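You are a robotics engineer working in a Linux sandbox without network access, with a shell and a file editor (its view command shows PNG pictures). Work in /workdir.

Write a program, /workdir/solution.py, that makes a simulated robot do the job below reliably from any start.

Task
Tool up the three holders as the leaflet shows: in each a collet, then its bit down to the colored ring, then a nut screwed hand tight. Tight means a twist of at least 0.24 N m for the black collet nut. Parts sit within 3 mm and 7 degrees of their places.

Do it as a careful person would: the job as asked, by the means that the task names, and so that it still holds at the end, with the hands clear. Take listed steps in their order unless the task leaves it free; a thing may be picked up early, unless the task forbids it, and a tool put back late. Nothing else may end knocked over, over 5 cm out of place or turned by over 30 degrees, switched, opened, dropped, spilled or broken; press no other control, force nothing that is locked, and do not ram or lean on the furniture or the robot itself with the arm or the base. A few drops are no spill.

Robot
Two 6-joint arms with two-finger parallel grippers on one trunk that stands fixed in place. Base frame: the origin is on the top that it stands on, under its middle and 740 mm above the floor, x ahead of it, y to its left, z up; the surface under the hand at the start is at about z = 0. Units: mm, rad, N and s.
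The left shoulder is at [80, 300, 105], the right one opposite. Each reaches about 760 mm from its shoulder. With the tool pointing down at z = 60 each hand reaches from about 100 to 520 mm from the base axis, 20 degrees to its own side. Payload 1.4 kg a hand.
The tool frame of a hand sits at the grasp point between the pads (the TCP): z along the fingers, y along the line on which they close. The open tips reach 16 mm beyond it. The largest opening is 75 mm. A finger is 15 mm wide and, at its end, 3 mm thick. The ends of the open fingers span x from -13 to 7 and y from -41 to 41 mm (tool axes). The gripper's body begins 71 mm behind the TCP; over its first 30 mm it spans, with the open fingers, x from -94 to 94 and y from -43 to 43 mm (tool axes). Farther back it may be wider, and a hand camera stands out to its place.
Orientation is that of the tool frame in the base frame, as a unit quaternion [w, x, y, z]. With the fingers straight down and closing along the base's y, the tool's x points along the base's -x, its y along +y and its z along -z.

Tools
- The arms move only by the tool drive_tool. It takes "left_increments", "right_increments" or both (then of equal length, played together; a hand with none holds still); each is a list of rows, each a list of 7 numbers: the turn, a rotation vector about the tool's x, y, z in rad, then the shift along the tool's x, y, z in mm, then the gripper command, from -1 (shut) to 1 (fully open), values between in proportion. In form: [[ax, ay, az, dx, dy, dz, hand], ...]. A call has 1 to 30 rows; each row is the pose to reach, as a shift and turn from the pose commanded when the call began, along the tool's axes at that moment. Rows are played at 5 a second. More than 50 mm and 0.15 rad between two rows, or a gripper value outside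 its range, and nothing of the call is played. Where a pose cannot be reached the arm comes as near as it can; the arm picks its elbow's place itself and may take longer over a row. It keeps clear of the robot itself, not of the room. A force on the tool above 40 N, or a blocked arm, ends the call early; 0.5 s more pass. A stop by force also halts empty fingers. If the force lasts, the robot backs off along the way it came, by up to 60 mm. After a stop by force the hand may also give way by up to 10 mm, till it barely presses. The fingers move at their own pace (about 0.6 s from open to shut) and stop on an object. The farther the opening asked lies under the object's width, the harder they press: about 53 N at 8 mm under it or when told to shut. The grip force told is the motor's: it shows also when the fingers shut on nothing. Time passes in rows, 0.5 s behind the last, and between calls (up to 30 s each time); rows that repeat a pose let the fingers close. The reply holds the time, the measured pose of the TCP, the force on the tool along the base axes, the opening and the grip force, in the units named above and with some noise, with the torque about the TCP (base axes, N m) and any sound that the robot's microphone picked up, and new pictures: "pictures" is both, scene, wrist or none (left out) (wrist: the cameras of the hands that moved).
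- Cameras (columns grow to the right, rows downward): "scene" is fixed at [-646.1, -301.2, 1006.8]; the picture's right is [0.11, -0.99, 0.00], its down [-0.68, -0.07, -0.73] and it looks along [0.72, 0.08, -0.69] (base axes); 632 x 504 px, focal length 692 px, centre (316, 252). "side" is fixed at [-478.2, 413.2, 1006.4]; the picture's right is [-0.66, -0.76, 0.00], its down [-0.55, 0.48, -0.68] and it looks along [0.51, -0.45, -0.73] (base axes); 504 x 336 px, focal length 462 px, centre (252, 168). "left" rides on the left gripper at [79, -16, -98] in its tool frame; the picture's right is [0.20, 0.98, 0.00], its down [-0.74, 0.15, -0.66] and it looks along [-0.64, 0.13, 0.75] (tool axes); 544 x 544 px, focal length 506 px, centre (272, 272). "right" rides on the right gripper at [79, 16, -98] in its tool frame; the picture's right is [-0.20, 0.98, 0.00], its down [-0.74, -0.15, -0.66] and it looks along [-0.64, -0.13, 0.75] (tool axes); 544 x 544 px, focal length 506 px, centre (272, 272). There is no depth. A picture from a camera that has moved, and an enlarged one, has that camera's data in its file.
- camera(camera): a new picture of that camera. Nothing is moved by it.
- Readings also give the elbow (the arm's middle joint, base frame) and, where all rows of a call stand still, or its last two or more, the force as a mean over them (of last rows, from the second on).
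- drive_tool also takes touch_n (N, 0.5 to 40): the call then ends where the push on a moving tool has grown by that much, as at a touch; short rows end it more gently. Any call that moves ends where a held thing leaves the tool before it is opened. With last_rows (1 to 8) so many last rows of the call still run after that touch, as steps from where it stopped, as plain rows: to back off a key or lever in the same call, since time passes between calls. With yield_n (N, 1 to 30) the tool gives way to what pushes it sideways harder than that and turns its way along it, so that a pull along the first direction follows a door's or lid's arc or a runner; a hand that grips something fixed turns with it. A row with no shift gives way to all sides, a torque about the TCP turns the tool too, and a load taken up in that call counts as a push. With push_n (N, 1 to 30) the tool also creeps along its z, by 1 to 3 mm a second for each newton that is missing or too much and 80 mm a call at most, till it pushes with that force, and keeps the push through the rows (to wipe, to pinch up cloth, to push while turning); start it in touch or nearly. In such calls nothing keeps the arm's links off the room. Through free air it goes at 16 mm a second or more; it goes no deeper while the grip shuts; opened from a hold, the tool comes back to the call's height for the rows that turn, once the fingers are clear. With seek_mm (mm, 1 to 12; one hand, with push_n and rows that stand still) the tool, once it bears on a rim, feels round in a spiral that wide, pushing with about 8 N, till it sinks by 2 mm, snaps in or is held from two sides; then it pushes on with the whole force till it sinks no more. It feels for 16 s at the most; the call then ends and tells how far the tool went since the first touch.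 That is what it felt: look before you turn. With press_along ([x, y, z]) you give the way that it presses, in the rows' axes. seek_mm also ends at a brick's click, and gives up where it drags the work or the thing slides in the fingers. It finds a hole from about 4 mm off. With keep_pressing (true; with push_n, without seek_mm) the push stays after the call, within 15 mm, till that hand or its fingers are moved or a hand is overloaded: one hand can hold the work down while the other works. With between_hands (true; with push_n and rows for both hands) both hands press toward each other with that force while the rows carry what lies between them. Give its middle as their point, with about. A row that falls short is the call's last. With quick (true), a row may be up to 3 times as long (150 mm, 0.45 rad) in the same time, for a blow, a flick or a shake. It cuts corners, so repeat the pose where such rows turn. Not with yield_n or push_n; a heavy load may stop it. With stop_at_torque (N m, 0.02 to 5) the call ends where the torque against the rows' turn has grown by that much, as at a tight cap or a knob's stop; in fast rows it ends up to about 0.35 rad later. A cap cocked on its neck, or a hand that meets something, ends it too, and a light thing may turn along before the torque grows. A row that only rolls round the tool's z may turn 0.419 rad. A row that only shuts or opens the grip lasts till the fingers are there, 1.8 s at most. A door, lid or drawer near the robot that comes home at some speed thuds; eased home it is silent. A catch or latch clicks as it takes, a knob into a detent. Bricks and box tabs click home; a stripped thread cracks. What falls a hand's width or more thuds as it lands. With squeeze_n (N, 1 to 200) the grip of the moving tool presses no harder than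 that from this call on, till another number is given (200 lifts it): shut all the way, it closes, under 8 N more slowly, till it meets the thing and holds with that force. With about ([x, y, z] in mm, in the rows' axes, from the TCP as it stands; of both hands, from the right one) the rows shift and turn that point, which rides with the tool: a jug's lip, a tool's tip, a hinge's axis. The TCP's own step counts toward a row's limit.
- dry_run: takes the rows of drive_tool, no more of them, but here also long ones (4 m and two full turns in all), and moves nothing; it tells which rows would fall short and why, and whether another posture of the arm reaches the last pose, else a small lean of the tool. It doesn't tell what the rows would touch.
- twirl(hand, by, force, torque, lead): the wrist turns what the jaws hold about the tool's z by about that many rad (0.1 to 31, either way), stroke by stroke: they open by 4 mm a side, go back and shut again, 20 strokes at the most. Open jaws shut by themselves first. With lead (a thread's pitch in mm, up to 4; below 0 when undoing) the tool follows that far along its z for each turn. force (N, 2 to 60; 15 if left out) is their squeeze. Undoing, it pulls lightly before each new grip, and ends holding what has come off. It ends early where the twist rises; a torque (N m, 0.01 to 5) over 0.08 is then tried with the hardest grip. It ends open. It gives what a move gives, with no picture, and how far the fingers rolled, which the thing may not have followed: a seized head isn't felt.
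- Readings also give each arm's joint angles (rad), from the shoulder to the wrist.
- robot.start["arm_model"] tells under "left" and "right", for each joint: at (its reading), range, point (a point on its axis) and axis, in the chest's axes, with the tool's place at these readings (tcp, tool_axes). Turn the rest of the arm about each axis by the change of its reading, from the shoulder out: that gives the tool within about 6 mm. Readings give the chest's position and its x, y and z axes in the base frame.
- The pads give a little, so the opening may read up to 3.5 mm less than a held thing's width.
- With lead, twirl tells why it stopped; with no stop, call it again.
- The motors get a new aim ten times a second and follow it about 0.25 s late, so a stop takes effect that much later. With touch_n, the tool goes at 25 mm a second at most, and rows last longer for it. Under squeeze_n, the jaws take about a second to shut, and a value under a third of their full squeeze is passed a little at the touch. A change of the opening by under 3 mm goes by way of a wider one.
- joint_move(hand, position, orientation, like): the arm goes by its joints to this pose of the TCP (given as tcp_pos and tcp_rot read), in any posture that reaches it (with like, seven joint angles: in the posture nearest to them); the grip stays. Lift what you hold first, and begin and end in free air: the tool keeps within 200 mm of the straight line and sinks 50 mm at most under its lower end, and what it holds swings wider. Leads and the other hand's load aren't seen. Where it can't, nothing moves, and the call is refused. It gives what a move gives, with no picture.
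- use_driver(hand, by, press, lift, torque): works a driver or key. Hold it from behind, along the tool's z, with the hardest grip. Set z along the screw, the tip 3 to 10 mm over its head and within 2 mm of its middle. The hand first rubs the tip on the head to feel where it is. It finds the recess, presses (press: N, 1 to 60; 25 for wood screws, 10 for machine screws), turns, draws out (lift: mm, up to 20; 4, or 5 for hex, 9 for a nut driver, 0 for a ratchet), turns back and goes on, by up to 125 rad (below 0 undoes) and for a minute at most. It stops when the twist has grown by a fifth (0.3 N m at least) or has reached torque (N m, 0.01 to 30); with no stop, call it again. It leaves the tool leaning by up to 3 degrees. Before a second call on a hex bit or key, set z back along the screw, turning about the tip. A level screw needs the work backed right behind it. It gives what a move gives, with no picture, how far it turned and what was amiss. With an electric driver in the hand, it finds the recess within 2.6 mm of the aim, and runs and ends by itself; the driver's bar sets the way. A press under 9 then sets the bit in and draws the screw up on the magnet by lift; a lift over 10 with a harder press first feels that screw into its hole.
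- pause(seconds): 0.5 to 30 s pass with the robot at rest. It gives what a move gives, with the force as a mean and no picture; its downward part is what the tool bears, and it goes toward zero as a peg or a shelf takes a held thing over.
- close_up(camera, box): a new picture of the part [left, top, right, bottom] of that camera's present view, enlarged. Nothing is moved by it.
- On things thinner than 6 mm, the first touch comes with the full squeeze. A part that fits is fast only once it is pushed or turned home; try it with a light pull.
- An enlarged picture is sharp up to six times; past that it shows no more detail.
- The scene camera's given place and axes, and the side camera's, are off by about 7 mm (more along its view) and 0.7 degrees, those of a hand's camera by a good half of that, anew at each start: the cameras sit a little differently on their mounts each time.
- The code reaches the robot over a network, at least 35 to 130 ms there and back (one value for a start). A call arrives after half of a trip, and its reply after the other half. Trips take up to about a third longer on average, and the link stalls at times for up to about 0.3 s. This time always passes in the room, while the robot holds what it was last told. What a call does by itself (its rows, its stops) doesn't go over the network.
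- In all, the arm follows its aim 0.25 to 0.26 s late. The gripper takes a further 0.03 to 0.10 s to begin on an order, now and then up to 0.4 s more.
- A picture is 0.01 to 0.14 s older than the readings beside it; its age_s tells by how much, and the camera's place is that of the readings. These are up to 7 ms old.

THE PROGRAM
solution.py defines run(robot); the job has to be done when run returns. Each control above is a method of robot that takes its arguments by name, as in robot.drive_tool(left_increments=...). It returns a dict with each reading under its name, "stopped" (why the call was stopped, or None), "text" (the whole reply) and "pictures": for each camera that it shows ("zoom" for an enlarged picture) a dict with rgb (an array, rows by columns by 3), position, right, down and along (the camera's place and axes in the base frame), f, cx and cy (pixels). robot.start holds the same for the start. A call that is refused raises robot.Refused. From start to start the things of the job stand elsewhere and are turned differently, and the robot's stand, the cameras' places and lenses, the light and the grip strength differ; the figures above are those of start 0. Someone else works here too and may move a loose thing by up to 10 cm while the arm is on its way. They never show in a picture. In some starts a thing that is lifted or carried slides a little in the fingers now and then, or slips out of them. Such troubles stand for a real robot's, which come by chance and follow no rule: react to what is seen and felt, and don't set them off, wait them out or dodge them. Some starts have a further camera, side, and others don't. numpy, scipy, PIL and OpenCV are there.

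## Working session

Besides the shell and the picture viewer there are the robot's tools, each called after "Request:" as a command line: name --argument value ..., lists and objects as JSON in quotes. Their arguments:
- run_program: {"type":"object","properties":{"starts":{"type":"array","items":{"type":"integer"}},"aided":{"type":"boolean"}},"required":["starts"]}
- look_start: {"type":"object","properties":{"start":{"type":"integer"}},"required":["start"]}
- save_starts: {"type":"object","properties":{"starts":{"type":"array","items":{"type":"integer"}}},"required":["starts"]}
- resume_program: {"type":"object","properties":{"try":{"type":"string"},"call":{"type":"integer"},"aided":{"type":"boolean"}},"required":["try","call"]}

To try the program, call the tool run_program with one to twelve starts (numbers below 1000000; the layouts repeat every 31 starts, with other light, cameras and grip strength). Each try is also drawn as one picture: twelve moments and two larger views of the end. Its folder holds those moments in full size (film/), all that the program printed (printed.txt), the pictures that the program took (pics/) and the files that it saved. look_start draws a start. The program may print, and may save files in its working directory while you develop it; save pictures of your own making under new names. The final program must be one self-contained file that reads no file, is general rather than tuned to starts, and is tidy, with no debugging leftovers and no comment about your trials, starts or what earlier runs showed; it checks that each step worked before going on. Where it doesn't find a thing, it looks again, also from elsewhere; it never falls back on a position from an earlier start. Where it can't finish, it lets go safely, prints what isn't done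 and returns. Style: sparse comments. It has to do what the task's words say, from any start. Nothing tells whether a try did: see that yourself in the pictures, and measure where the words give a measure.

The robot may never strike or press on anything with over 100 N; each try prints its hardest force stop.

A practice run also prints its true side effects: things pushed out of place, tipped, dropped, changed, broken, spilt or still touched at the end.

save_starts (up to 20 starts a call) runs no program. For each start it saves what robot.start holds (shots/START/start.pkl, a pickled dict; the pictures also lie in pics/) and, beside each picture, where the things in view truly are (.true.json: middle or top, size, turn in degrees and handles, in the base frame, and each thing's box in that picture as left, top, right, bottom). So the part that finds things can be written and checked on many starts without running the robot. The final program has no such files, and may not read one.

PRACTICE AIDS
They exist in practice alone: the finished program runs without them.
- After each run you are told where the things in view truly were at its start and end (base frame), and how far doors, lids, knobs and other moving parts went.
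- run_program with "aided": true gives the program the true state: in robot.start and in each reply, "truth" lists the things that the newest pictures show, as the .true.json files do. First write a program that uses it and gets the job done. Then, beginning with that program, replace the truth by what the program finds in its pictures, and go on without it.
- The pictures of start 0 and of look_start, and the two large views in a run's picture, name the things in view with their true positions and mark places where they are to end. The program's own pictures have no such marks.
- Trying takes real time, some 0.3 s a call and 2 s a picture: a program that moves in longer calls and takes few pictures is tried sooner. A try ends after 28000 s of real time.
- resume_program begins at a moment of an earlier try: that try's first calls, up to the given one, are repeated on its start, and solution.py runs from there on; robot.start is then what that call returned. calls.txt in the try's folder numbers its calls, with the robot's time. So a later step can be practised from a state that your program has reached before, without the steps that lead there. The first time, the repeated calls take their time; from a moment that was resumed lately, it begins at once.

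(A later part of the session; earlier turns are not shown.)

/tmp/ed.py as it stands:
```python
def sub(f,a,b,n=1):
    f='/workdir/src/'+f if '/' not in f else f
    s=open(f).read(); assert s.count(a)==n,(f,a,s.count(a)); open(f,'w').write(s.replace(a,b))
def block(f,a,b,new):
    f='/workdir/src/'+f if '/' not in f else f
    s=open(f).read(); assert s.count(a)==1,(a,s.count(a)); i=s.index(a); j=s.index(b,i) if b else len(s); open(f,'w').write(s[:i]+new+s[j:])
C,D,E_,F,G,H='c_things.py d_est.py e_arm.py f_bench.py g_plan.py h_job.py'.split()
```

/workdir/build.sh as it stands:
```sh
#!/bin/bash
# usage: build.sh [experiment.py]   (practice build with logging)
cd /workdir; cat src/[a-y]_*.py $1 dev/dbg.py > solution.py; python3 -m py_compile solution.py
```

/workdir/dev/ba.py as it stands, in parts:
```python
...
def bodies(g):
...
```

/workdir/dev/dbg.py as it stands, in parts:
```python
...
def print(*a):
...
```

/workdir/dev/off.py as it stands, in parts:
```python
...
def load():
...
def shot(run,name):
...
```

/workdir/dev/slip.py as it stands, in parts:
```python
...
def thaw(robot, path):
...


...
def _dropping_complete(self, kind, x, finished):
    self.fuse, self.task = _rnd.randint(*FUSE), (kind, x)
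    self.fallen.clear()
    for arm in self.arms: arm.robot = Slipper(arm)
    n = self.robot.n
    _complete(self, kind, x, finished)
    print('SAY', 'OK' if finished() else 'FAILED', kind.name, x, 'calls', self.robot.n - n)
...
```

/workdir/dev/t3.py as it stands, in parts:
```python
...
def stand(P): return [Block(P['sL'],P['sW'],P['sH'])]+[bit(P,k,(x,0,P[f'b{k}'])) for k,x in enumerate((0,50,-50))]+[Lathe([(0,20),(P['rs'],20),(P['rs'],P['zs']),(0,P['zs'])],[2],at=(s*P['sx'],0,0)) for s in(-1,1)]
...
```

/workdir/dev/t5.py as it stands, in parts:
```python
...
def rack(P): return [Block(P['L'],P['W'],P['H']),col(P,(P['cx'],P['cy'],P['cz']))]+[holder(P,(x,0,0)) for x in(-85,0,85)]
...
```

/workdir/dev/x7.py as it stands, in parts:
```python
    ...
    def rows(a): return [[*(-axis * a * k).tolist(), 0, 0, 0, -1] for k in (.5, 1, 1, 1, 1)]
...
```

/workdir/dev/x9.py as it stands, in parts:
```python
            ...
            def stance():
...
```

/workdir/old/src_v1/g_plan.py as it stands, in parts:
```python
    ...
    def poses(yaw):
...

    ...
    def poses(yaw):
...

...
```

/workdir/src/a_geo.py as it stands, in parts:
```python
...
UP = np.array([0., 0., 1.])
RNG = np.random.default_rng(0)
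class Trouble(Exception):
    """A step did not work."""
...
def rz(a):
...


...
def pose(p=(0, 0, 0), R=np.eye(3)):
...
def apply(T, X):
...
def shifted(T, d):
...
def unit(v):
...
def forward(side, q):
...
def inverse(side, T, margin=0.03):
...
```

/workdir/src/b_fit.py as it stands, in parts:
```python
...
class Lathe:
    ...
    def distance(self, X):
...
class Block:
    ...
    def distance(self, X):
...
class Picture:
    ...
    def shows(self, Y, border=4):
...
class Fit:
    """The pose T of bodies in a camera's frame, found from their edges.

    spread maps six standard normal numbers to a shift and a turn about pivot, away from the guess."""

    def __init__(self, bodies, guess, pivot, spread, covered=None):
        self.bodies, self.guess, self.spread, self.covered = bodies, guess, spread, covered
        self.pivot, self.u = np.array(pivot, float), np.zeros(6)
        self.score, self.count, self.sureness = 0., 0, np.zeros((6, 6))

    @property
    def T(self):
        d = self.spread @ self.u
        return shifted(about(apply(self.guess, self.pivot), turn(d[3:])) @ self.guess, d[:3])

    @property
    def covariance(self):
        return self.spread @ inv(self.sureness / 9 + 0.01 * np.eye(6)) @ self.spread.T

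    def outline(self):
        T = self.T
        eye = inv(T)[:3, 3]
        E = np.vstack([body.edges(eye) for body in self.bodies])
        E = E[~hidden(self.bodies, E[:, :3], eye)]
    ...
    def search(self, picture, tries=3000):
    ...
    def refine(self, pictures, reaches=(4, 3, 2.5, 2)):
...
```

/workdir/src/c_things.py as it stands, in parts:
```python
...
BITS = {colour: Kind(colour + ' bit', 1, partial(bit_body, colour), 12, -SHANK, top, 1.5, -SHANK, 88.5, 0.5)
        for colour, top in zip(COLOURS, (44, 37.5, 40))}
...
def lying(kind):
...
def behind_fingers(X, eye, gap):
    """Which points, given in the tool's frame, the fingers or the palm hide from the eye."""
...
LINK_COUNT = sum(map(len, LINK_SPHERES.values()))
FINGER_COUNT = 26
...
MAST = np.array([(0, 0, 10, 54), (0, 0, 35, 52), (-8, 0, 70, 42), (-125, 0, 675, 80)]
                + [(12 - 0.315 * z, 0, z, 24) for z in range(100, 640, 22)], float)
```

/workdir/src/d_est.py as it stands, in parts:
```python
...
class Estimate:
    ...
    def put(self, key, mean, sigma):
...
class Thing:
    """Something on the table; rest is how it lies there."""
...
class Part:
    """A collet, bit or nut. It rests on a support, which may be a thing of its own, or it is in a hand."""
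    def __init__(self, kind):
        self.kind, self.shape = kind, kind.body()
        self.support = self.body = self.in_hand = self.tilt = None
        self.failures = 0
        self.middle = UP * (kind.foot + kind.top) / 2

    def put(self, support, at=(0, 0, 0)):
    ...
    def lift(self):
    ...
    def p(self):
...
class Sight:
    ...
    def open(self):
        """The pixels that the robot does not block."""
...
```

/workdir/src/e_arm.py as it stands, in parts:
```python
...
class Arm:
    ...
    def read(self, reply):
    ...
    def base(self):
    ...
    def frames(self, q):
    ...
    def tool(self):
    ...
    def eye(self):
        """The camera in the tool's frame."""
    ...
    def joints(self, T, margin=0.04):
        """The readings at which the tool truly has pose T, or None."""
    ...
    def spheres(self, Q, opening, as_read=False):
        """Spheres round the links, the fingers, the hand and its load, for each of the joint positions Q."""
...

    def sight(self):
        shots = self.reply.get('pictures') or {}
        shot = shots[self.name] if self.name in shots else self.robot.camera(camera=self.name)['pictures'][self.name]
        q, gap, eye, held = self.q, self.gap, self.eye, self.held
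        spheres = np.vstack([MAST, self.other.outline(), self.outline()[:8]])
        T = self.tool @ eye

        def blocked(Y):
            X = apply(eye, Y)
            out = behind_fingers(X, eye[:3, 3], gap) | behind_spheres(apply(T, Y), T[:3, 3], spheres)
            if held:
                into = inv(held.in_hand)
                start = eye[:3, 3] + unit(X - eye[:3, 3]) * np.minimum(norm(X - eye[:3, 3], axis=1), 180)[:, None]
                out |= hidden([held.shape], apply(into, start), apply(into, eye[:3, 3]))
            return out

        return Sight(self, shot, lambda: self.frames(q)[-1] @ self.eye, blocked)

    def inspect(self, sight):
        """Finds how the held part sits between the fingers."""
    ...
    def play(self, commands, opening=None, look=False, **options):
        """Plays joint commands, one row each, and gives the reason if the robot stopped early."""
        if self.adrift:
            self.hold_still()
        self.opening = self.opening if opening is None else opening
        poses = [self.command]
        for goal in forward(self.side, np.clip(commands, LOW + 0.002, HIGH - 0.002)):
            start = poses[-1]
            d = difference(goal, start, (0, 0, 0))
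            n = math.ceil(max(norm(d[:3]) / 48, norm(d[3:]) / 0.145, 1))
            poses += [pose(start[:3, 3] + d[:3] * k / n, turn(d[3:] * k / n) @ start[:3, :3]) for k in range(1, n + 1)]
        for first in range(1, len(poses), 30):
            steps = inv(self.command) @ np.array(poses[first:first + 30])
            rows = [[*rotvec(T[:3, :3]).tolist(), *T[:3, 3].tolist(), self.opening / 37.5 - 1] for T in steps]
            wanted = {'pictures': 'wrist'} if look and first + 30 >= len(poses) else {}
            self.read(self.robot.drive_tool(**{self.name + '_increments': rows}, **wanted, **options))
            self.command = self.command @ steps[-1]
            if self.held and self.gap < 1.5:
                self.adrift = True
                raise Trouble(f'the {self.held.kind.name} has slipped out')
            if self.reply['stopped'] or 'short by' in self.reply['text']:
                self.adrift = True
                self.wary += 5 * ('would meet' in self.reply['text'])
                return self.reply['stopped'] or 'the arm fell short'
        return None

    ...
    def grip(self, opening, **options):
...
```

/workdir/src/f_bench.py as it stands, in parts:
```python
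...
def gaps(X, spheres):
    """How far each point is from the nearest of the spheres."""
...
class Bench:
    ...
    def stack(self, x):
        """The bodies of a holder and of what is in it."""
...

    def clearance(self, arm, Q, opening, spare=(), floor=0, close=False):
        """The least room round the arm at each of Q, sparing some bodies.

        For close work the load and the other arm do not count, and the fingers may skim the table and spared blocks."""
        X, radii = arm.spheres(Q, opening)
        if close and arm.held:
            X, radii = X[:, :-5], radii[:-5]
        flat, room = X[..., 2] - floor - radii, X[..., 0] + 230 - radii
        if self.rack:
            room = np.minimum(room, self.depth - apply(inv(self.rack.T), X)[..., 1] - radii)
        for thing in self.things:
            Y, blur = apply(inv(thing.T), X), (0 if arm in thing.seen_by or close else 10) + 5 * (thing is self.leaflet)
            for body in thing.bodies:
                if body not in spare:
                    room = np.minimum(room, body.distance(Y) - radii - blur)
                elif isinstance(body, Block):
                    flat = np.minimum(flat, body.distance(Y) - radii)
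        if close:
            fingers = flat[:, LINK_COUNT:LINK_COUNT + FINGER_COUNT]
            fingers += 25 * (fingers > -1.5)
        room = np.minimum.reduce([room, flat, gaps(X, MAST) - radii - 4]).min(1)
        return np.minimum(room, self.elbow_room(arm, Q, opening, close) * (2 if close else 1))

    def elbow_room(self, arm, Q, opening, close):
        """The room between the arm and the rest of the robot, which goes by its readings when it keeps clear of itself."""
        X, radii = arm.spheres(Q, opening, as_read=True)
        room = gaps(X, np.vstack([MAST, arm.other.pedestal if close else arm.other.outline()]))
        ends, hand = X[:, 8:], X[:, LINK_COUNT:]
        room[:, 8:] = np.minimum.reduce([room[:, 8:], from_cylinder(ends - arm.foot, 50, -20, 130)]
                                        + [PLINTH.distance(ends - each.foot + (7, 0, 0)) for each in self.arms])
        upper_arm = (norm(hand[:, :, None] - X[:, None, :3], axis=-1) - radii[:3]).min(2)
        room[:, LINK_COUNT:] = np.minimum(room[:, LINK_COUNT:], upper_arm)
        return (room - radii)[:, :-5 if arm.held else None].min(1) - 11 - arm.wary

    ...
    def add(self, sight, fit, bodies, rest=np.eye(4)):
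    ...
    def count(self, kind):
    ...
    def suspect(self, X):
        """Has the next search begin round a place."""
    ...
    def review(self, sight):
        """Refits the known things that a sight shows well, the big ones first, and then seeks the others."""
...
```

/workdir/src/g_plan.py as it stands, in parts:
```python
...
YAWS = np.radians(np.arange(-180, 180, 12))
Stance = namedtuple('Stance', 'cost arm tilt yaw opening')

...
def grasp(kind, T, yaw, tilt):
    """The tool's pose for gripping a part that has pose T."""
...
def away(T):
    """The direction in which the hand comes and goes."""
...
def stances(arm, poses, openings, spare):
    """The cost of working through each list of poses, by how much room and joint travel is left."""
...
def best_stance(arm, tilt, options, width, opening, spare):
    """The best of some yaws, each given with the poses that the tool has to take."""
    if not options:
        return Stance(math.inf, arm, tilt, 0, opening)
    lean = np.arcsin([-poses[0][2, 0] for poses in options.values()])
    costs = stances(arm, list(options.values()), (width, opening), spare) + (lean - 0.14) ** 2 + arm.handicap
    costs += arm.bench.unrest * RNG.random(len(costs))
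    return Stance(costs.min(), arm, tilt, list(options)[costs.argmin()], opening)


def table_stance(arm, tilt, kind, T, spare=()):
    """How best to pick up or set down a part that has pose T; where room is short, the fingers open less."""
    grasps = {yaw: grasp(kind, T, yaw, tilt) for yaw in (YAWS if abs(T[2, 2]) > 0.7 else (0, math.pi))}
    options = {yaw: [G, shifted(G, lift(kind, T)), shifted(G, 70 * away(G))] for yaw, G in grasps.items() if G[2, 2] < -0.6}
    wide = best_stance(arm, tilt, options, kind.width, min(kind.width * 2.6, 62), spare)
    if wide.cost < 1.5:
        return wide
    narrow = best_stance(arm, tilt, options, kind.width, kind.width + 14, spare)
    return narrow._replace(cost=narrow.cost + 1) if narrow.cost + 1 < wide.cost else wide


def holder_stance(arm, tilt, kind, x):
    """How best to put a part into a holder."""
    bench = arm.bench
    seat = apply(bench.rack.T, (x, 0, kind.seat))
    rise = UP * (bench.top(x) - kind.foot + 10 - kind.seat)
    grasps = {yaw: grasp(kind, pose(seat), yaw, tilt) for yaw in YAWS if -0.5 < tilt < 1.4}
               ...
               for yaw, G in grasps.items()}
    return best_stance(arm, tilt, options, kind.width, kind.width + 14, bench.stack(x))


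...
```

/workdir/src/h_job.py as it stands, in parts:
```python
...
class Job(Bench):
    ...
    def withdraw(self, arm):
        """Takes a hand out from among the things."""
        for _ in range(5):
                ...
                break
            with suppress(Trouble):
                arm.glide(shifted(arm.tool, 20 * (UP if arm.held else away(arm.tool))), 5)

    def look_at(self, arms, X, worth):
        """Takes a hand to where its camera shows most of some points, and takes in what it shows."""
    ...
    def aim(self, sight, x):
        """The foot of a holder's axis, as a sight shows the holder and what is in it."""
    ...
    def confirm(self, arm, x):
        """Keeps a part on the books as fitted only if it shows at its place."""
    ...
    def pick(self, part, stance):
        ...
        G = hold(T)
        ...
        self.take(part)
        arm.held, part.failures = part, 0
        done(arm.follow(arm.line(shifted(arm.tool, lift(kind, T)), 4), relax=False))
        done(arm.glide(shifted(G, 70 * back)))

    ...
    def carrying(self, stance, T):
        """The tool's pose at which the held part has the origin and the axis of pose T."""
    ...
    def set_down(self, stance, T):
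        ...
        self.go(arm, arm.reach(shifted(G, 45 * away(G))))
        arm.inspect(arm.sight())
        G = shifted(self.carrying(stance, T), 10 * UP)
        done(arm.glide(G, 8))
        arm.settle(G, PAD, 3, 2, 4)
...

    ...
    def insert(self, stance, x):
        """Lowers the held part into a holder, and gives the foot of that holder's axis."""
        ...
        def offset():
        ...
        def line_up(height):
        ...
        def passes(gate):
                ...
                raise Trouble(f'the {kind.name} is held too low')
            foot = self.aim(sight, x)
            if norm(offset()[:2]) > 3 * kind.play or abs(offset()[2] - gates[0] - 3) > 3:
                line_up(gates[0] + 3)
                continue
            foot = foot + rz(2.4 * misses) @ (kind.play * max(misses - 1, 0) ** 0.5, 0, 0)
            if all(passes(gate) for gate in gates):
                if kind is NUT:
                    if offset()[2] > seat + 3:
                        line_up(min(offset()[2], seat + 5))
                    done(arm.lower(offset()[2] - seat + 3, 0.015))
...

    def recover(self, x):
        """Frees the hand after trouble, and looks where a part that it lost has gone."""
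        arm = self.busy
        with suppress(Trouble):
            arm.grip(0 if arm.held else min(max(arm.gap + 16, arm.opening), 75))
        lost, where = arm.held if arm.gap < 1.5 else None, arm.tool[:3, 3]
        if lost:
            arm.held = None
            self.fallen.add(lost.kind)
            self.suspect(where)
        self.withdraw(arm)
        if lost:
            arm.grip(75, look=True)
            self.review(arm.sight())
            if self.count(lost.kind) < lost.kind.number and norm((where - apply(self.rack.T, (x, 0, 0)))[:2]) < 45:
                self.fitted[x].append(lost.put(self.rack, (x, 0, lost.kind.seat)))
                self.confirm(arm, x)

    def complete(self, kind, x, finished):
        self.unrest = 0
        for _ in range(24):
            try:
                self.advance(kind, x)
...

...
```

```bash
cd /workdir && ls runs/025_start20/pics | grep png | sed -n '62,72p' | tr '\n' ' '; cat > /tmp/tray.py <<'E'
import sys; sys.path.insert(0,'/workdir/dev')
from off import *
import cv2
S=load()
for s in (20,17,28):
    run=f'025_start{s}'
    f=sorted(glob.glob(f'/workdir/runs/{run}/job*.pkl'),key=lambda f:int(f.split('job')[1][:-4]))[4]
    job=S.thaw(object(),f)
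    tray=[t for t in job.things if S.TRAY in t.bodies][0]
    print(s,tray.T[:3,3],job.stand.T[:3,3],job.rack.T[:3,3], job.arms[0].base[:3,3])
    if s==20:
        out=[]
        for name in sorted(glob.glob(f'/workdir/runs/{run}/pics/*right.png'))[:70]:
            name=name.split('/')[-1][:-4]; p=S.Picture(shot(run,name)); arm=job.arms[0]
            q=S.inverse(1,p.pose@np.linalg.inv(S.inv(S.forward(1,arm.q))@S.forward(1,arm.q)@arm.mount),-.2)
            if q is None: continue
            T=arm.frames(q)[-1]@arm.eye
            Y=S.apply(S.inv(T)@tray.T,[(0,0,11),(70,0,11),(-70,0,11)])
            if p.shows(Y,20).all() and Y[0,2]<330:
                best=None
                for L in (140,147,154,160,166):
                  for W in (26,29,32,36,40,46):
                    F=S.Fit([S.Block(L,W,10.5)],S.inv(T)@tray.T,(0,0,11),np.diag([4,4,3,.01,.01,.01]),lambda Y:S.behind_fingers(S.apply(arm.eye,Y),arm.eye[:3,3],60)).search(p).refine([p])
                    if best is None or F.score>best[0]: best=(F.score,L,W,F.count,(T@F.T)[:3,3])
                print(name,Y[0],best)
E
timeout 500 python3 /tmp/tray.py
```

```text
184_right.png 185_zoom.png 187_right.png 190_right.png 192_right.png 195_right.png 197_right.png 199_right.png 202_right.png 204_right.png 208_right.png 20 [148.2   42.63   0.  ] [221.  111.9   0. ] [ 376.05 -113.94    0.  ] [ 9.17  2.64 -5.12]
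187_right [ 51.34  83.1  306.34] (np.float32(0.8458302), 140, 46, 101, array([153.35,  39.88, -10.13]))
192_right [ 45.89 -44.02 253.59] (np.float32(0.8094483), 160, 40, 89, array([147.38,  39.58,  12.14]))
195_right [ 68.11  -1.   258.03] (np.float32(0.90697676), 166, 29, 43, array([151.59,  42.25,  -0.73]))
197_right [ 13.72 -37.39 257.37] (np.float32(1.0), 154, 40, 105, array([149.16,  30.07,  12.51]))
199_right [ 76.34 -46.98 278.77] (np.float32(0.8367199), 147, 46, 93, array([154.8 ,  38.88, -14.15]))
208_right [ 25.06 -29.3  270.79] (np.float32(0.8916624), 166, 40, 80, array([153.7 ,  35.9 ,   9.25]))
210_right [ 41.09 -52.24 299.5 ] (np.float32(0.8648649), 154, 46, 111, array([154.35,  42.53, -13.72]))
330_right [-79.52  71.89 261.1 ] (np.float32(0.7909852), 166, 36, 18, array([152.51,  43.9 ,   0.55]))
335_right [-92.89  85.57 254.27] (np.float32(0.7), 154, 26, 10, array([146.28,  41.8 ,  -0.35]))
17 [ 83.86 -26.78   0.  ] [150.97  40.7    0.  ] [ 307.59 -185.05    0.  ] [ 2.15 -8.7  -2.63]
28 [156.62 -25.59   0.  ] [225.55  42.33   0.  ] [ 382.16 -182.43    0.  ] [-12.8    0.29   0.63]
```

```bash
cd /workdir && PYTHONPATH=/tmp python3 - <<'E'
from ed import *
# --- grips in tight places
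block(G,"def table_stance(","def holder_stance(",'''def table_stance(arm, tilt, kind, T, spare=()):
    """How best to pick up or set down a part that has pose T; where room is short, the fingers open less."""
    yaws = YAWS if abs(T[2, 2]) > 0.7 else [side + roll for side in (0, math.pi) for roll in (0, -0.2, 0.2)]
    grasps = {yaw: grasp(kind, T, yaw, tilt) for yaw in yaws}
    options = {yaw: [G, shifted(G, lift(kind, T)), shifted(G, 70 * away(G))] for yaw, G in grasps.items() if G[2, 2] < -0.6}
    best = best_stance(arm, tilt, options, kind.width, min(kind.width * 2.6, 62), spare)
    for extra, play in ((1, 14), (4, 7)):
        if best.cost > extra + 0.5:
            narrow = best_stance(arm, tilt, options, kind.width, kind.width + play, spare)
            best = min(best, narrow._replace(cost=narrow.cost + extra), key=lambda stance: stance.cost)
    return best


''')
sub(G,"""    lean = np.arcsin([-poses[0][2, 0] for poses in options.values()])
    costs = stances(arm, list(options.values()), (width, opening), spare) + (lean - 0.14) ** 2 + arm.handicap
    costs += arm.bench.unrest * RNG.random(len(costs))
""","""    lean, roll = np.arcsin([-poses[0][2, :2] for poses in options.values()]).T
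    costs = stances(arm, list(options.values()), (width, opening), spare) + (lean - 0.14) ** 2 + 3 * abs(roll)
    costs += arm.handicap + arm.bench.unrest * RNG.random(len(costs))
""")
sub(G,"""    return best_stance(arm, tilt, options, kind.width, kind.width + 14, bench.stack(x))
""","""    stance = best_stance(arm, tilt, options, kind.width, kind.width + 14, bench.stack(x))
    return stance._replace(cost=stance.cost + 12 * max(tilt - FLAT_VIEW, 0))
""")
sub(G,"Stance = namedtuple(","# Beyond this tilt the camera sees a holder from the side, which says little about its distance.\nFLAT_VIEW = 0.9\nStance = namedtuple(")
E
cat > /tmp/mc.py <<'E'
import sys,time; sys.path.insert(0,'/workdir/dev')
from off import *
S=load(); rng=np.random.default_rng(int(sys.argv[1]))
def jobs(s): return sorted(glob.glob(f'/workdir/runs/025_start{s}/job*.pkl'),key=lambda f:int(f.split('job')[1][:-4]))
def place(job,kind,x,y,yaw,rest=None):
    for a in job.arms: a.held=None
    th=S.Thing(job.estimate,[],(x,y,yaw),S.lying(kind) if rest is None else rest); p=S.Part(kind).put(th); job.things.append(th); job.loose.append(p); return p
def best(job,p):
    return min((S.table_stance(a,t,p.kind,p.T,p.column) for a in job.arms for t in S.TILTS),key=lambda s:s.cost)
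for s,i,kind,xy,yaw in ((17,5,'red',(361,-159),-59),(20,3,'blue',(194.6,41),-52),(28,4,'green',(234.4,-53),-39)):
    for flip in (0,180):
        job=S.thaw(object(),jobs(s)[i]); k=S.BITS[kind]; a=np.radians(yaw+flip); o=np.array(xy)-(k.top+k.foot)/2*np.array([np.cos(a),np.sin(a)])
        p=place(job,k,*o,a); out=[]
        for u in (0,1.2,2.5):
            job.unrest=u; t=time.time(); b=best(job,p); out.append(f'{b.cost:.1f} t{np.degrees(b.tilt):.0f} y{b.yaw:.1f} o{b.opening:.0f}')
        print(s,kind,flip,out,'%.1fs'%(time.time()-t))
E
python3 /tmp/mc.py 0
```

```text
17 red 0 ['inf t0 y0.0 o31', 'inf t0 y0.0 o31', 'inf t0 y0.0 o31'] 0.2s
17 red 180 ['inf t0 y0.0 o31', 'inf t0 y0.0 o31', 'inf t0 y0.0 o31'] 0.2s
20 blue 0 ['inf t0 y0.0 o31', 'inf t0 y0.0 o31', 'inf t0 y0.0 o31'] 0.2s
20 blue 180 ['inf t0 y0.0 o31', 'inf t0 y0.0 o31', 'inf t0 y0.0 o31'] 0.1s
28 green 0 ['inf t0 y0.0 o31', 'inf t0 y0.0 o31', '12.1 t90 y-0.2 o19'] 0.2s
28 green 180 ['inf t0 y0.0 o31', 'inf t0 y0.0 o31', '13.5 t-90 y3.3 o19'] 0.2s
```

```bash
cd /workdir && cat > /tmp/mc2.py <<'E'
exec(open('/tmp/mc.py').read().split('for s,i,kind')[0])
for s,i,kind,xy,yaw in ((17,5,'red',(361,-159),-59),(20,3,'blue',(194.6,41),-52),(28,4,'green',(234.4,-53),-39)):
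    for flip in (0,180):
        job=S.thaw(object(),jobs(s)[i]); k=S.BITS[kind]; a=np.radians(yaw+flip); o=np.array(xy)-(k.top+k.foot)/2*np.array([np.cos(a),np.sin(a)])
        p=place(job,k,*o,a); rows=[]
        for arm in job.arms:
          for t in S.TILTS:
            for y in (0,.2,-.2,np.pi,np.pi+.2,np.pi-.2):
                G=S.grasp(k,p.T,y,t); q=arm.joints(G,.08)
                if G[2,2]>-.6 or q is None: continue
                X,r=arm.spheres(q,19); w=[]
                for th in job.things:
                    for b in th.bodies:
                        if b is p.body: continue
                        d=b.distance(S.apply(S.inv(th.T),X[0]))-r; w.append((round(d.min(),1),type(b).__name__+str(getattr(b,'height','')),int(d.argmin())-S.LINK_COUNT))
                rows.append((job.clearance(arm,q,19,p.column,close=True)[0].round(1),arm.name,round(np.degrees(t)),round(y,1),min(w),(X[0,:,2]-r).min().round(1),job.elbow_room(arm,q,19,True).round(1)))
        print(s,kind,flip)
        for r in sorted(rows,key=lambda r:-r[0])[:3]: print('   ',*r)
E
python3 /tmp/mc2.py 0 | sed 's/np.float64//g'
```

```text
17 red 0
    -2.0 right -70 2.9 ((-2.0), 'Lathe', 5) -0.9 [187.]
    -2.7 right 90 -0.2 ((-2.7), 'Block29.5', 5) -1.1 [192.2]
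    -3.4 right 110 -0.2 ((-3.4), 'Lathe', 17) -0.9 [190.1]
17 red 180
    -1.2 right 110 0.2 ((-1.2), 'Block29.5', 17) -0.9 [186.9]
    -1.6 right -70 3.3 ((-1.6), 'Lathe', 17) -0.9 [190.3]
    -1.6 left -70 3.3 ((-1.6), 'Lathe', 17) -0.9 [174.1]
20 blue 0
    -5.1 left 132 -0.2 ((-5.1), 'Block11', 0) -1.0 [26.]
    -5.2 left 132 0 ((-5.2), 'Block11', 2) 1.2 [29.2]
    -5.3 left 110 0 ((-5.3), 'Block11', 1) 1.3 [50.7]
20 blue 180
    -5.7 right 74 0.2 ((-5.7), 'Block11', 13) -0.7 [50.]
    -5.8 left -70 3.3 ((-5.8), 'Block11', 0) -0.9 [52.2]
    -6.1 right 74 0 ((-6.1), 'Block11', 16) 1.5 [49.]
28 green 0
    -1.8 right 90 -0.2 ((-1.8), 'Block11', 2) -1.1 [150.2]
    -1.8 left 90 -0.2 ((-1.8), 'Block11', 2) -1.1 [107.]
    -2.2 right 110 -0.2 ((-2.2), 'Block11', 0) -0.9 [111.9]
28 green 180
    -1.9 right -90 3.3 ((-1.9), 'Block11', 0) -1.1 [149.6]
    -1.9 left -90 3.3 ((-1.9), 'Block11', 0) -1.1 [106.3]
    -2.2 right -70 3.3 ((-2.2), 'Block11', 0) -0.9 [111.8]
```

```bash
cd /workdir && PYTHONPATH=/tmp python3 - <<'E'
from ed import *
block(F,"    def clearance(","    def elbow_room(",'''    def clearance(self, arm, Q, opening, spare=(), floor=0, close=False):
        """The least room round the arm at each of Q, sparing some bodies.

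        For close work the load and the other arm do not count, and the fingers may skim the table and spared blocks;
        when a step has failed again and again, they may also brush against other blocks."""
        X, radii = arm.spheres(Q, opening)
        if close and arm.held:
            X, radii = X[:, :-5], radii[:-5]
        fingers = close & np.isin(np.arange(len(radii)) - LINK_COUNT, range(FINGER_COUNT))
        flat, room = X[..., 2] - floor - radii, X[..., 0] + 230 - radii
        if self.rack:
            room = np.minimum(room, self.depth - apply(inv(self.rack.T), X)[..., 1] - radii)
        for thing in self.things:
            Y, blur = apply(inv(thing.T), X), (0 if arm in thing.seen_by or close else 10) + 5 * (thing is self.leaflet)
            for body in thing.bodies:
                if body not in spare:
                    brush = isinstance(body, Block) * fingers * 2.5 * max(self.unrest - 0.8, 0)
                    room = np.minimum(room, body.distance(Y) - radii - blur + brush)
                elif isinstance(body, Block):
                    flat = np.minimum(flat, body.distance(Y) - radii)
        room = np.minimum.reduce([room, flat + 25 * (fingers & (flat > -1.5)), gaps(X, MAST) - radii - 4]).min(1)
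        return np.minimum(room, self.elbow_room(arm, Q, opening, close) * (2 if close else 1))

''')
# --- a part that has slipped, wholly or partly
sub(E_,"""            if self.held and self.gap < 1.5:
                self.adrift = True
                raise Trouble(f'the {self.held.kind.name} has slipped out')
""","""            if self.slipped:
                self.adrift = True
                raise Trouble(f'the {self.held.kind.name} has slipped')
""")
sub(E_,"""    def sight(self):
""","""    @property
    def slipped(self):
        return bool(self.held) and self.gap < max(self.held.gripped - 4, 1.5)

    def sight(self):
""")
sub(D,"self.support = self.body = self.in_hand = self.tilt = None","self.support = self.body = self.in_hand = self.tilt = self.gripped = None")
sub(H,"        arm.held, part.failures = part, 0\n","        arm.held, part.gripped, part.failures = part, arm.gap, 0\n")
block(H,"    def recover(self, x):","    def complete(",'''    def recover(self, x):
        """Frees the hand after trouble, and looks where a part that it lost has gone."""
        arm, part = self.busy, self.busy.held
        with suppress(Trouble):
            arm.grip(0 if part else min(max(arm.gap + 16, arm.opening), 75))
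        over_holder = norm((arm.tool[:3, 3] - apply(self.rack.T, (x, 0, 0)))[:2]) < 45
        if arm.slipped and arm.gap > 1.5 and not over_holder:
            part.gripped, part.failures = arm.gap, 3
        if not arm.slipped:
            return self.withdraw(arm)
        arm.held = None
        self.fallen.add(part.kind)
        self.suspect(arm.tool[:3, 3])
        arm.grip(part.kind.width + 14)
        self.withdraw(arm)
        arm.grip(75, look=True)
        self.review(arm.sight())
        if over_holder and self.count(part.kind) < part.kind.number:
            self.fitted[x].append(part.put(self.rack, (x, 0, part.kind.seat)))
            self.confirm(arm, x)

''')
sub(H,"""        arm.inspect(arm.sight())
        G = shifted(self.carrying(stance, T), 10 * UP)
""","""        with suppress(Trouble):
            arm.inspect(arm.sight())
        G = shifted(self.carrying(stance, T), 10 * UP)
""")
# --- trying to and fro along a flat line of sight
block(H,"            foot = self.aim(sight, x)\n            if norm(offset()","            if all(passes(gate)",'''            foot = self.aim(sight, x)
            if stance.tilt > FLAT_VIEW:
                foot += unit((foot - sight.T[:3, 3]) * (1, 1, 0)) * 1.4 * ((misses + 1) // 2) * (-1) ** misses
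            else:
                foot += rz(2.4 * misses) @ (kind.play * max(misses - 1, 0) ** 0.5, 0, 0)
            if abs(offset()[2] - gates[0] - 3) > 3 or not misses and norm(offset()[:2]) > 3 * kind.play:
                line_up(gates[0] + 3)
                continue
''')
E
sed -i 's/for u in (0,1.2,2.5)/for u in (0,1.2,1.6,2.4)/' /tmp/mc.py; python3 /tmp/mc.py 0
```

```text
17 red 0 ['inf t0 y0.0 o31', 'inf t0 y0.0 o31', '11.6 t90 y-0.2 o19', '9.9 t-70 y3.1 o19'] 0.2s
17 red 180 ['inf t0 y0.0 o31', 'inf t0 y0.0 o31', '11.2 t-90 y3.3 o19', '10.5 t-90 y3.3 o19'] 0.2s
20 blue 0 ['inf t0 y0.0 o31', 'inf t0 y0.0 o31', 'inf t0 y0.0 o31', '10.6 t90 y0.0 o19'] 0.2s
20 blue 180 ['inf t0 y0.0 o31', 'inf t0 y0.0 o31', 'inf t0 y0.0 o31', '11.7 t-70 y3.3 o19'] 0.1s
28 green 0 ['inf t0 y0.0 o31', 'inf t0 y0.0 o31', '11.2 t90 y-0.2 o19', '7.4 t90 y0.0 o26'] 0.2s
28 green 180 ['inf t0 y0.0 o31', 'inf t0 y0.0 o31', '10.4 t-90 y3.3 o19', '8.3 t-90 y3.1 o26'] 0.2s
```

```bash
cd /workdir && sed -i 's/self.fuse, self.task = _rnd.randint(\*FUSE), (kind, x)/self.fuse, self.task = _rnd.randint(*FUSE) if kind.foot or _rnd.random() < 0.5 else None, (kind, x)/' dev/slip.py && ./build.sh dev/slip.py
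```

```text
(no output)
```

Request:
run_program --starts '[16,29,6,0,33,22]' --aided true

```text
start 16: the program ran to its end; ended at 1677 s after 845 calls; force stops 0; side effects: none; picture: runs/026_start16/film.png
truly, at the start (base frame, mm): spring collet middle [224.0, -81.0, 16.0], turned -73.0 degrees; spring collet middle [373.0, 145.0, 16.0], turned 145.0 degrees; spring collet middle [255.0, 171.0, 16.0], turned 107.0 degrees; blue drill bit middle [230.0, 90.0, 36.0], turned 0.0 degrees; green sanding drum middle [280.0, 90.0, 33.0], turned 0.0 degrees; red ball probe middle [180.0, 90.0, 34.0], turned 0.0 degrees; black collet nut middle [507.0, 119.0, 11.0], turned 51.0 degrees; black collet nut middle [505.0, -68.0, 11.0], turned -4.0 degrees; black collet nut middle [679.0, -13.0, 11.0], turned 95.0 degrees; tooling leaflet middle [528.0, 348.0, 133.0], turned 0.0 degrees
truly, at the end (base frame, mm): spring collet middle [501.0, 40.0, 73.0], turned 114.0 degrees; blue drill bit middle [415.0, 39.0, 98.0], turned 89.0 degrees; green sanding drum middle [321.0, 101.0, 20.0], turned -171.0 degrees; red ball probe middle [585.0, 41.0, 96.0], turned 32.0 degrees; black collet nut middle [585.0, 40.0, 87.0], turned 0.0 degrees; black collet nut middle [415.0, 40.0, 87.0], turned -7.0 degrees; black collet nut middle [598.0, -54.0, 11.0], turned 130.0 degrees; tooling leaflet middle [528.0, 348.0, 133.0], turned 0.0 degrees
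SAY OK collet -85 calls 23
SAY dropped collet call 51
TROUBLE the collet has slipped
TROUBLE the collet is not where it was
SAY OK collet 0 calls 58
SAY dropped collet call 125
TROUBLE the collet has slipped
SAY OK collet 85 calls 113
SAY dropped blue bit call 223
TROUBLE the blue bit has slipped
TROUBLE the fingers missed the blue bit
TROUBLE the fingers missed the blue bit
SAY OK blue bit -85 calls 149
SAY dropped green bit call 374
TROUBLE the green bit has slipped
TROUBLE the green bit is not where it was
TROUBLE the green bit is not where it was
TROUBLE the green bit is not where it was
TROUBLE the green bit is not where it was
TROUBLE the green bit is not where it was
TROUBLE the green bit is not where it was
TROUBLE the green bit is not where it was
TROUBLE the green bit is not where it was
TROUBLE the green bit is not where it was
TROUBLE the green bit is not where it was
TROUBLE the green bit is not where it was
SAY FAILED green bit 0 calls 251
SAY dropped red bit call 623
TROUBLE the red bit has slipped
SAY OK red bit 85 calls 95
SAY OK nut -85 calls 30
SAY dropped nut call 753
TROUBLE the nut has slipped
SAY OK nut 85 calls 108
Not done: holder 2 lacks its bit, its nut, the tightening of its nut
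calls 845 time 1677.2

start 29: the program ran to its end; ended at 1230 s after 591 calls; force stops 0; side effects: none; picture: runs/026_start29/film.png
truly, at the start (base frame, mm): spring collet middle [278.0, -25.0, 16.0], turned -95.0 degrees; spring collet middle [152.0, -191.0, 16.0], turned -171.0 degrees; spring collet middle [204.0, -148.0, 16.0], turned 69.0 degrees; blue drill bit middle [156.0, 42.0, 36.0], turned -45.0 degrees; green sanding drum middle [191.0, 7.0, 33.0], turned -45.0 degrees; red ball probe middle [120.0, 78.0, 34.0], turned -45.0 degrees; black collet nut middle [676.0, -486.0, 11.0], turned -43.0 degrees; black collet nut middle [317.0, -480.0, 11.0], turned 137.0 degrees; black collet nut middle [486.0, -342.0, 11.0], turned -26.0 degrees; tooling leaflet middle [566.0, -83.0, 133.0], turned -53.0 degrees
truly, at the end (base frame, mm): spring collet middle [311.0, -184.0, 73.0], turned -171.0 degrees; blue drill bit middle [251.0, -124.0, 98.0], turned -128.0 degrees; green sanding drum middle [251.0, -55.0, 31.0], turned -72.0 degrees; red ball probe middle [371.0, -244.0, 96.0], turned 15.0 degrees; black collet nut middle [371.0, -244.0, 87.0], turned -32.0 degrees; black collet nut middle [378.0, -496.0, 11.0], turned 171.0 degrees; black collet nut middle [251.0, -124.0, 87.0], turned -46.0 degrees
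SAY dropped collet call 28
TROUBLE the collet has slipped
SAY OK collet -85 calls 40
SAY OK collet 0 calls 18
TROUBLE the arm fell short
SAY dropped collet call 105
TROUBLE the collet has slipped
SAY OK collet 85 calls 143
SAY dropped blue bit call 228
TROUBLE the blue bit has slipped
TROUBLE the blue bit has slipped
SAY OK blue bit -85 calls 43
SAY dropped green bit call 268
TROUBLE the green bit has slipped
TROUBLE no green bit is to be found
TROUBLE no green bit is to be found
SAY FAILED green bit 0 calls 101
SAY dropped red bit call 375
TROUBLE the red bit has slipped
SAY OK red bit 85 calls 116
SAY OK nut -85 calls 31
SAY dropped nut call 517
TROUBLE the nut has slipped
SAY OK nut 85 calls 83
Not done: holder 2 lacks its bit, its nut, the tightening of its nut
calls 591 time 1230.0

start 6: the program ran to its end; ended at 686 s after 393 calls; force stops 0; side effects: none; picture: runs/026_start6/film.png
truly, at the start (base frame, mm): spring collet middle [71.0, 36.0, 16.0], turned -104.0 degrees; spring collet middle [300.0, -124.0, 16.0], turned 161.0 degrees; spring collet middle [370.0, -31.0, 16.0], turned 28.0 degrees; blue drill bit middle [226.0, 113.0, 36.0], turned -45.0 degrees; green sanding drum middle [262.0, 78.0, 33.0], turned -45.0 degrees; red ball probe middle [191.0, 148.0, 34.0], turned -45.0 degrees; black collet nut middle [538.0, -288.0, 11.0], turned -111.0 degrees; black collet nut middle [293.0, -233.0, 11.0], turned -89.0 degrees; black collet nut middle [543.0, -479.0, 11.0], turned -63.0 degrees; tooling leaflet middle [480.0, 169.0, 133.0], turned -59.0 degrees
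truly, at the end (base frame, mm): spring collet middle [382.0, -113.0, 73.0], turned 4.0 degrees; spring collet middle [322.0, -53.0, 73.0], turned 160.0 degrees; spring collet middle [442.0, -174.0, 73.0], turned 6.0 degrees; blue drill bit middle [322.0, -52.0, 98.0], turned -94.0 degrees; green sanding drum middle [381.0, -113.0, 95.0], turned -90.0 degrees; red ball probe middle [442.0, -174.0, 96.0], turned -166.0 degrees; black collet nut middle [382.0, -113.0, 87.0], turned 177.0 degrees; black collet nut middle [322.0, -53.0, 87.0], turned -124.0 degrees; black collet nut middle [442.0, -173.0, 87.0], turned -155.0 degrees; tooling leaflet middle [480.0, 169.0, 133.0], turned -59.0 degrees
SAY OK collet -85 calls 19
SAY OK collet 0 calls 26
SAY dropped collet call 79
TROUBLE the collet has slipped
SAY OK collet 85 calls 22
SAY dropped blue bit call 93
TROUBLE the blue bit has slipped
TROUBLE the blue bit is not where it was
SAY OK blue bit -85 calls 67
SAY dropped green bit call 163
TROUBLE the held thing left the tool
TROUBLE a pose is out of reach
TROUBLE a pose is out of reach
SAY OK green bit 0 calls 60
SAY dropped red bit call 222
TROUBLE the red bit has slipped
SAY OK red bit 85 calls 46
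SAY OK nut -85 calls 26
SAY dropped nut call 297
TROUBLE the held thing left the tool
TROUBLE a pose is out of reach
TROUBLE a pose is out of reach
SAY OK nut 0 calls 55
SAY dropped nut call 349
TROUBLE the nut has slipped
SAY OK nut 85 calls 53
calls 393 time 685.6

start 0: the program ran to its end; ended at 1097 s after 533 calls; force stops 0; side effects: none; picture: runs/026_start0/film.png
truly, at the start (base frame, mm): spring collet middle [81.0, -35.0, 16.0], turned -91.0 degrees; spring collet middle [37.0, -162.0, 16.0], turned 28.0 degrees; spring collet middle [243.0, -11.0, 16.0], turned 99.0 degrees; blue drill bit middle [85.0, 113.0, 36.0], turned -45.0 degrees; green sanding drum middle [120.0, 78.0, 33.0], turned -45.0 degrees; red ball probe middle [49.0, 148.0, 34.0], turned -45.0 degrees; black collet nut middle [532.0, -375.0, 11.0], turned -38.0 degrees; black collet nut middle [408.0, -356.0, 11.0], turned -9.0 degrees; black collet nut middle [153.0, -234.0, 11.0], turned -19.0 degrees; tooling leaflet middle [400.0, 85.0, 133.0], turned -29.0 degrees
truly, at the end (base frame, mm): spring collet middle [300.0, -174.0, 73.0], turned 72.0 degrees; spring collet middle [180.0, -53.0, 73.0], turned 99.0 degrees; blue drill bit middle [110.0, 57.0, 6.0], turned 48.0 degrees; green sanding drum middle [241.0, -113.0, 95.0], turned 10.0 degrees; red ball probe middle [300.0, -174.0, 96.0], turned -38.0 degrees; black collet nut middle [301.0, -173.0, 87.0], turned -68.0 degrees; black collet nut middle [240.0, -113.0, 87.0], turned -16.0 degrees; black collet nut middle [153.0, -234.0, 11.0], turned -19.0 degrees; tooling leaflet middle [400.0, 85.0, 133.0], turned -29.0 degrees
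SAY OK collet -85 calls 19
SAY OK collet 0 calls 22
SAY OK collet 85 calls 27
SAY dropped blue bit call 94
TROUBLE the blue bit has slipped
TROUBLE the blue bit is out of reach
TROUBLE the blue bit is out of reach
TROUBLE the blue bit is out of reach
TROUBLE the blue bit is out of reach
TROUBLE the blue bit is out of reach
TROUBLE the blue bit is out of reach
TROUBLE the blue bit is out of reach
TROUBLE the blue bit is out of reach
TROUBLE the fingers missed the blue bit
TROUBLE the fingers missed the blue bit
TROUBLE the blue bit lies otherwise than it seemed to
SAY FAILED blue bit -85 calls 134
SAY dropped green bit call 231
TROUBLE the green bit has slipped
TROUBLE the green bit is out of reach
TROUBLE the green bit is out of reach
TROUBLE the green bit is out of reach
TROUBLE the green bit does not show between the fingers
TROUBLE the green bit does not show between the fingers
TROUBLE the green bit does not show between the fingers
TROUBLE the rack does not show
TROUBLE the rack does not show
TROUBLE the rack does not show
SAY OK green bit 0 calls 167
SAY dropped red bit call 396
TROUBLE the red bit has slipped
SAY OK red bit 85 calls 98
SAY OK nut 0 calls 26
SAY OK nut 85 calls 27
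Not done: holder 1 lacks its bit, its nut, the tightening of its nut
calls 533 time 1096.7

start 33: the program ran to its end; ended at 693 s after 426 calls; force stops 0; side effects: none; picture: runs/026_start33/film.png
truly, at the start (base frame, mm): spring collet middle [494.0, -66.0, 16.0], turned -150.0 degrees; spring collet middle [456.0, 24.0, 16.0], turned -26.0 degrees; spring collet middle [306.0, -197.0, 16.0], turned 124.0 degrees; blue drill bit middle [262.0, 78.0, 36.0], turned -45.0 degrees; green sanding drum middle [297.0, 42.0, 33.0], turned -45.0 degrees; red ball probe middle [226.0, 113.0, 34.0], turned -45.0 degrees; black collet nut middle [299.0, -260.0, 11.0], turned 37.0 degrees; black collet nut middle [553.0, -151.0, 11.0], turned 25.0 degrees; black collet nut middle [550.0, -392.0, 11.0], turned -54.0 degrees; tooling leaflet middle [653.0, 36.0, 133.0], turned -49.0 degrees
truly, at the end (base frame, mm): spring collet middle [478.0, -209.0, 73.0], turned 178.0 degrees; spring collet middle [417.0, -148.0, 73.0], turned -37.0 degrees; spring collet middle [357.0, -88.0, 73.0], turned 125.0 degrees; blue drill bit middle [357.0, -88.0, 98.0], turned -58.0 degrees; green sanding drum middle [417.0, -148.0, 95.0], turned 26.0 degrees; red ball probe middle [478.0, -208.0, 96.0], turned -123.0 degrees; black collet nut middle [357.0, -88.0, 88.0], turned 1.0 degrees; black collet nut middle [477.0, -209.0, 87.0], turned -53.0 degrees; black collet nut middle [417.0, -148.0, 87.0], turned -45.0 degrees
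SAY dropped collet call 24
TROUBLE the collet has slipped
SAY OK collet -85 calls 41
SAY OK collet 0 calls 22
SAY OK collet 85 calls 20
SAY dropped blue bit call 107
TROUBLE the blue bit has slipped
SAY OK blue bit -85 calls 44
SAY dropped green bit call 151
TROUBLE the green bit has slipped
SAY OK green bit 0 calls 73
SAY dropped red bit call 223
TROUBLE the held thing left the tool
TROUBLE the red bit does not show between the fingers
TROUBLE the red bit does not show between the fingers
TROUBLE the red bit is not where it was
SAY OK red bit 85 calls 113
SAY OK nut -85 calls 27
SAY OK nut 0 calls 28
TROUBLE the nut has slipped
SAY OK nut 85 calls 43
calls 426 time 693.2

start 22: the program ran to its end; ended at 1272 s after 699 calls; force stops 0; side effects: none; picture: runs/026_start22/film.png
truly, at the start (base frame, mm): spring collet middle [284.0, -36.0, 16.0], turned 28.0 degrees; spring collet middle [290.0, 61.0, 16.0], turned -64.0 degrees; spring collet middle [82.0, 124.0, 16.0], turned 87.0 degrees; blue drill bit middle [191.0, 7.0, 36.0], turned -45.0 degrees; green sanding drum middle [226.0, -28.0, 33.0], turned -45.0 degrees; red ball probe middle [156.0, 42.0, 34.0], turned -45.0 degrees; black collet nut middle [373.0, -112.0, 11.0], turned 18.0 degrees; black collet nut middle [442.0, -441.0, 11.0], turned -89.0 degrees; black collet nut middle [559.0, -450.0, 11.0], turned -36.0 degrees; tooling leaflet middle [569.0, -57.0, 133.0], turned -38.0 degrees
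truly, at the end (base frame, mm): spring collet middle [346.0, -219.0, 73.0], turned 16.0 degrees; spring collet middle [287.0, -159.0, 73.0], turned -87.0 degrees; spring collet middle [406.0, -279.0, 73.0], turned -8.0 degrees; blue drill bit middle [287.0, -159.0, 98.0], turned 63.0 degrees; green sanding drum middle [372.0, -172.0, 6.0], turned 32.0 degrees; red ball probe middle [406.0, -280.0, 96.0], turned 88.0 degrees; black collet nut middle [407.0, -279.0, 87.0], turned -63.0 degrees; black collet nut middle [286.0, -159.0, 87.0], turned -86.0 degrees; black collet nut middle [559.0, -450.0, 11.0], turned -36.0 degrees
SAY OK collet -85 calls 21
SAY dropped collet call 46
TROUBLE the collet has slipped
SAY OK collet 0 calls 36
SAY OK collet 85 calls 21
SAY dropped blue bit call 106
TROUBLE the blue bit has slipped
SAY OK blue bit -85 calls 72
TROUBLE the fingers missed the green bit
SAY dropped green bit call 189
TROUBLE the green bit has slipped
TROUBLE the green bit is out of reach
TROUBLE the green bit is out of reach
TROUBLE the green bit is out of reach
TROUBLE the fingers missed the green bit
TROUBLE the fingers missed the green bit
TROUBLE the fingers missed the green bit
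TROUBLE the fingers missed the green bit
TROUBLE the fingers missed the green bit
TROUBLE the fingers missed the green bit
TROUBLE the fingers missed the green bit
SAY FAILED green bit 0 calls 305
SAY dropped red bit call 482
TROUBLE the red bit has slipped
TROUBLE the red bit is out of reach
TROUBLE the red bit is out of reach
TROUBLE the red bit is out of reach
TROUBLE the red bit is out of reach
TROUBLE the red bit is out of reach
TROUBLE the fingers missed the red bit
TROUBLE the red bit is not where it was
SAY OK red bit 85 calls 156
SAY dropped nut call 639
TROUBLE the nut has slipped
SAY OK nut -85 calls 46
SAY OK nut 85 calls 25
Not done: holder 2 lacks its bit, its nut, the tightening of its nut
calls 699 time 1272.4
```

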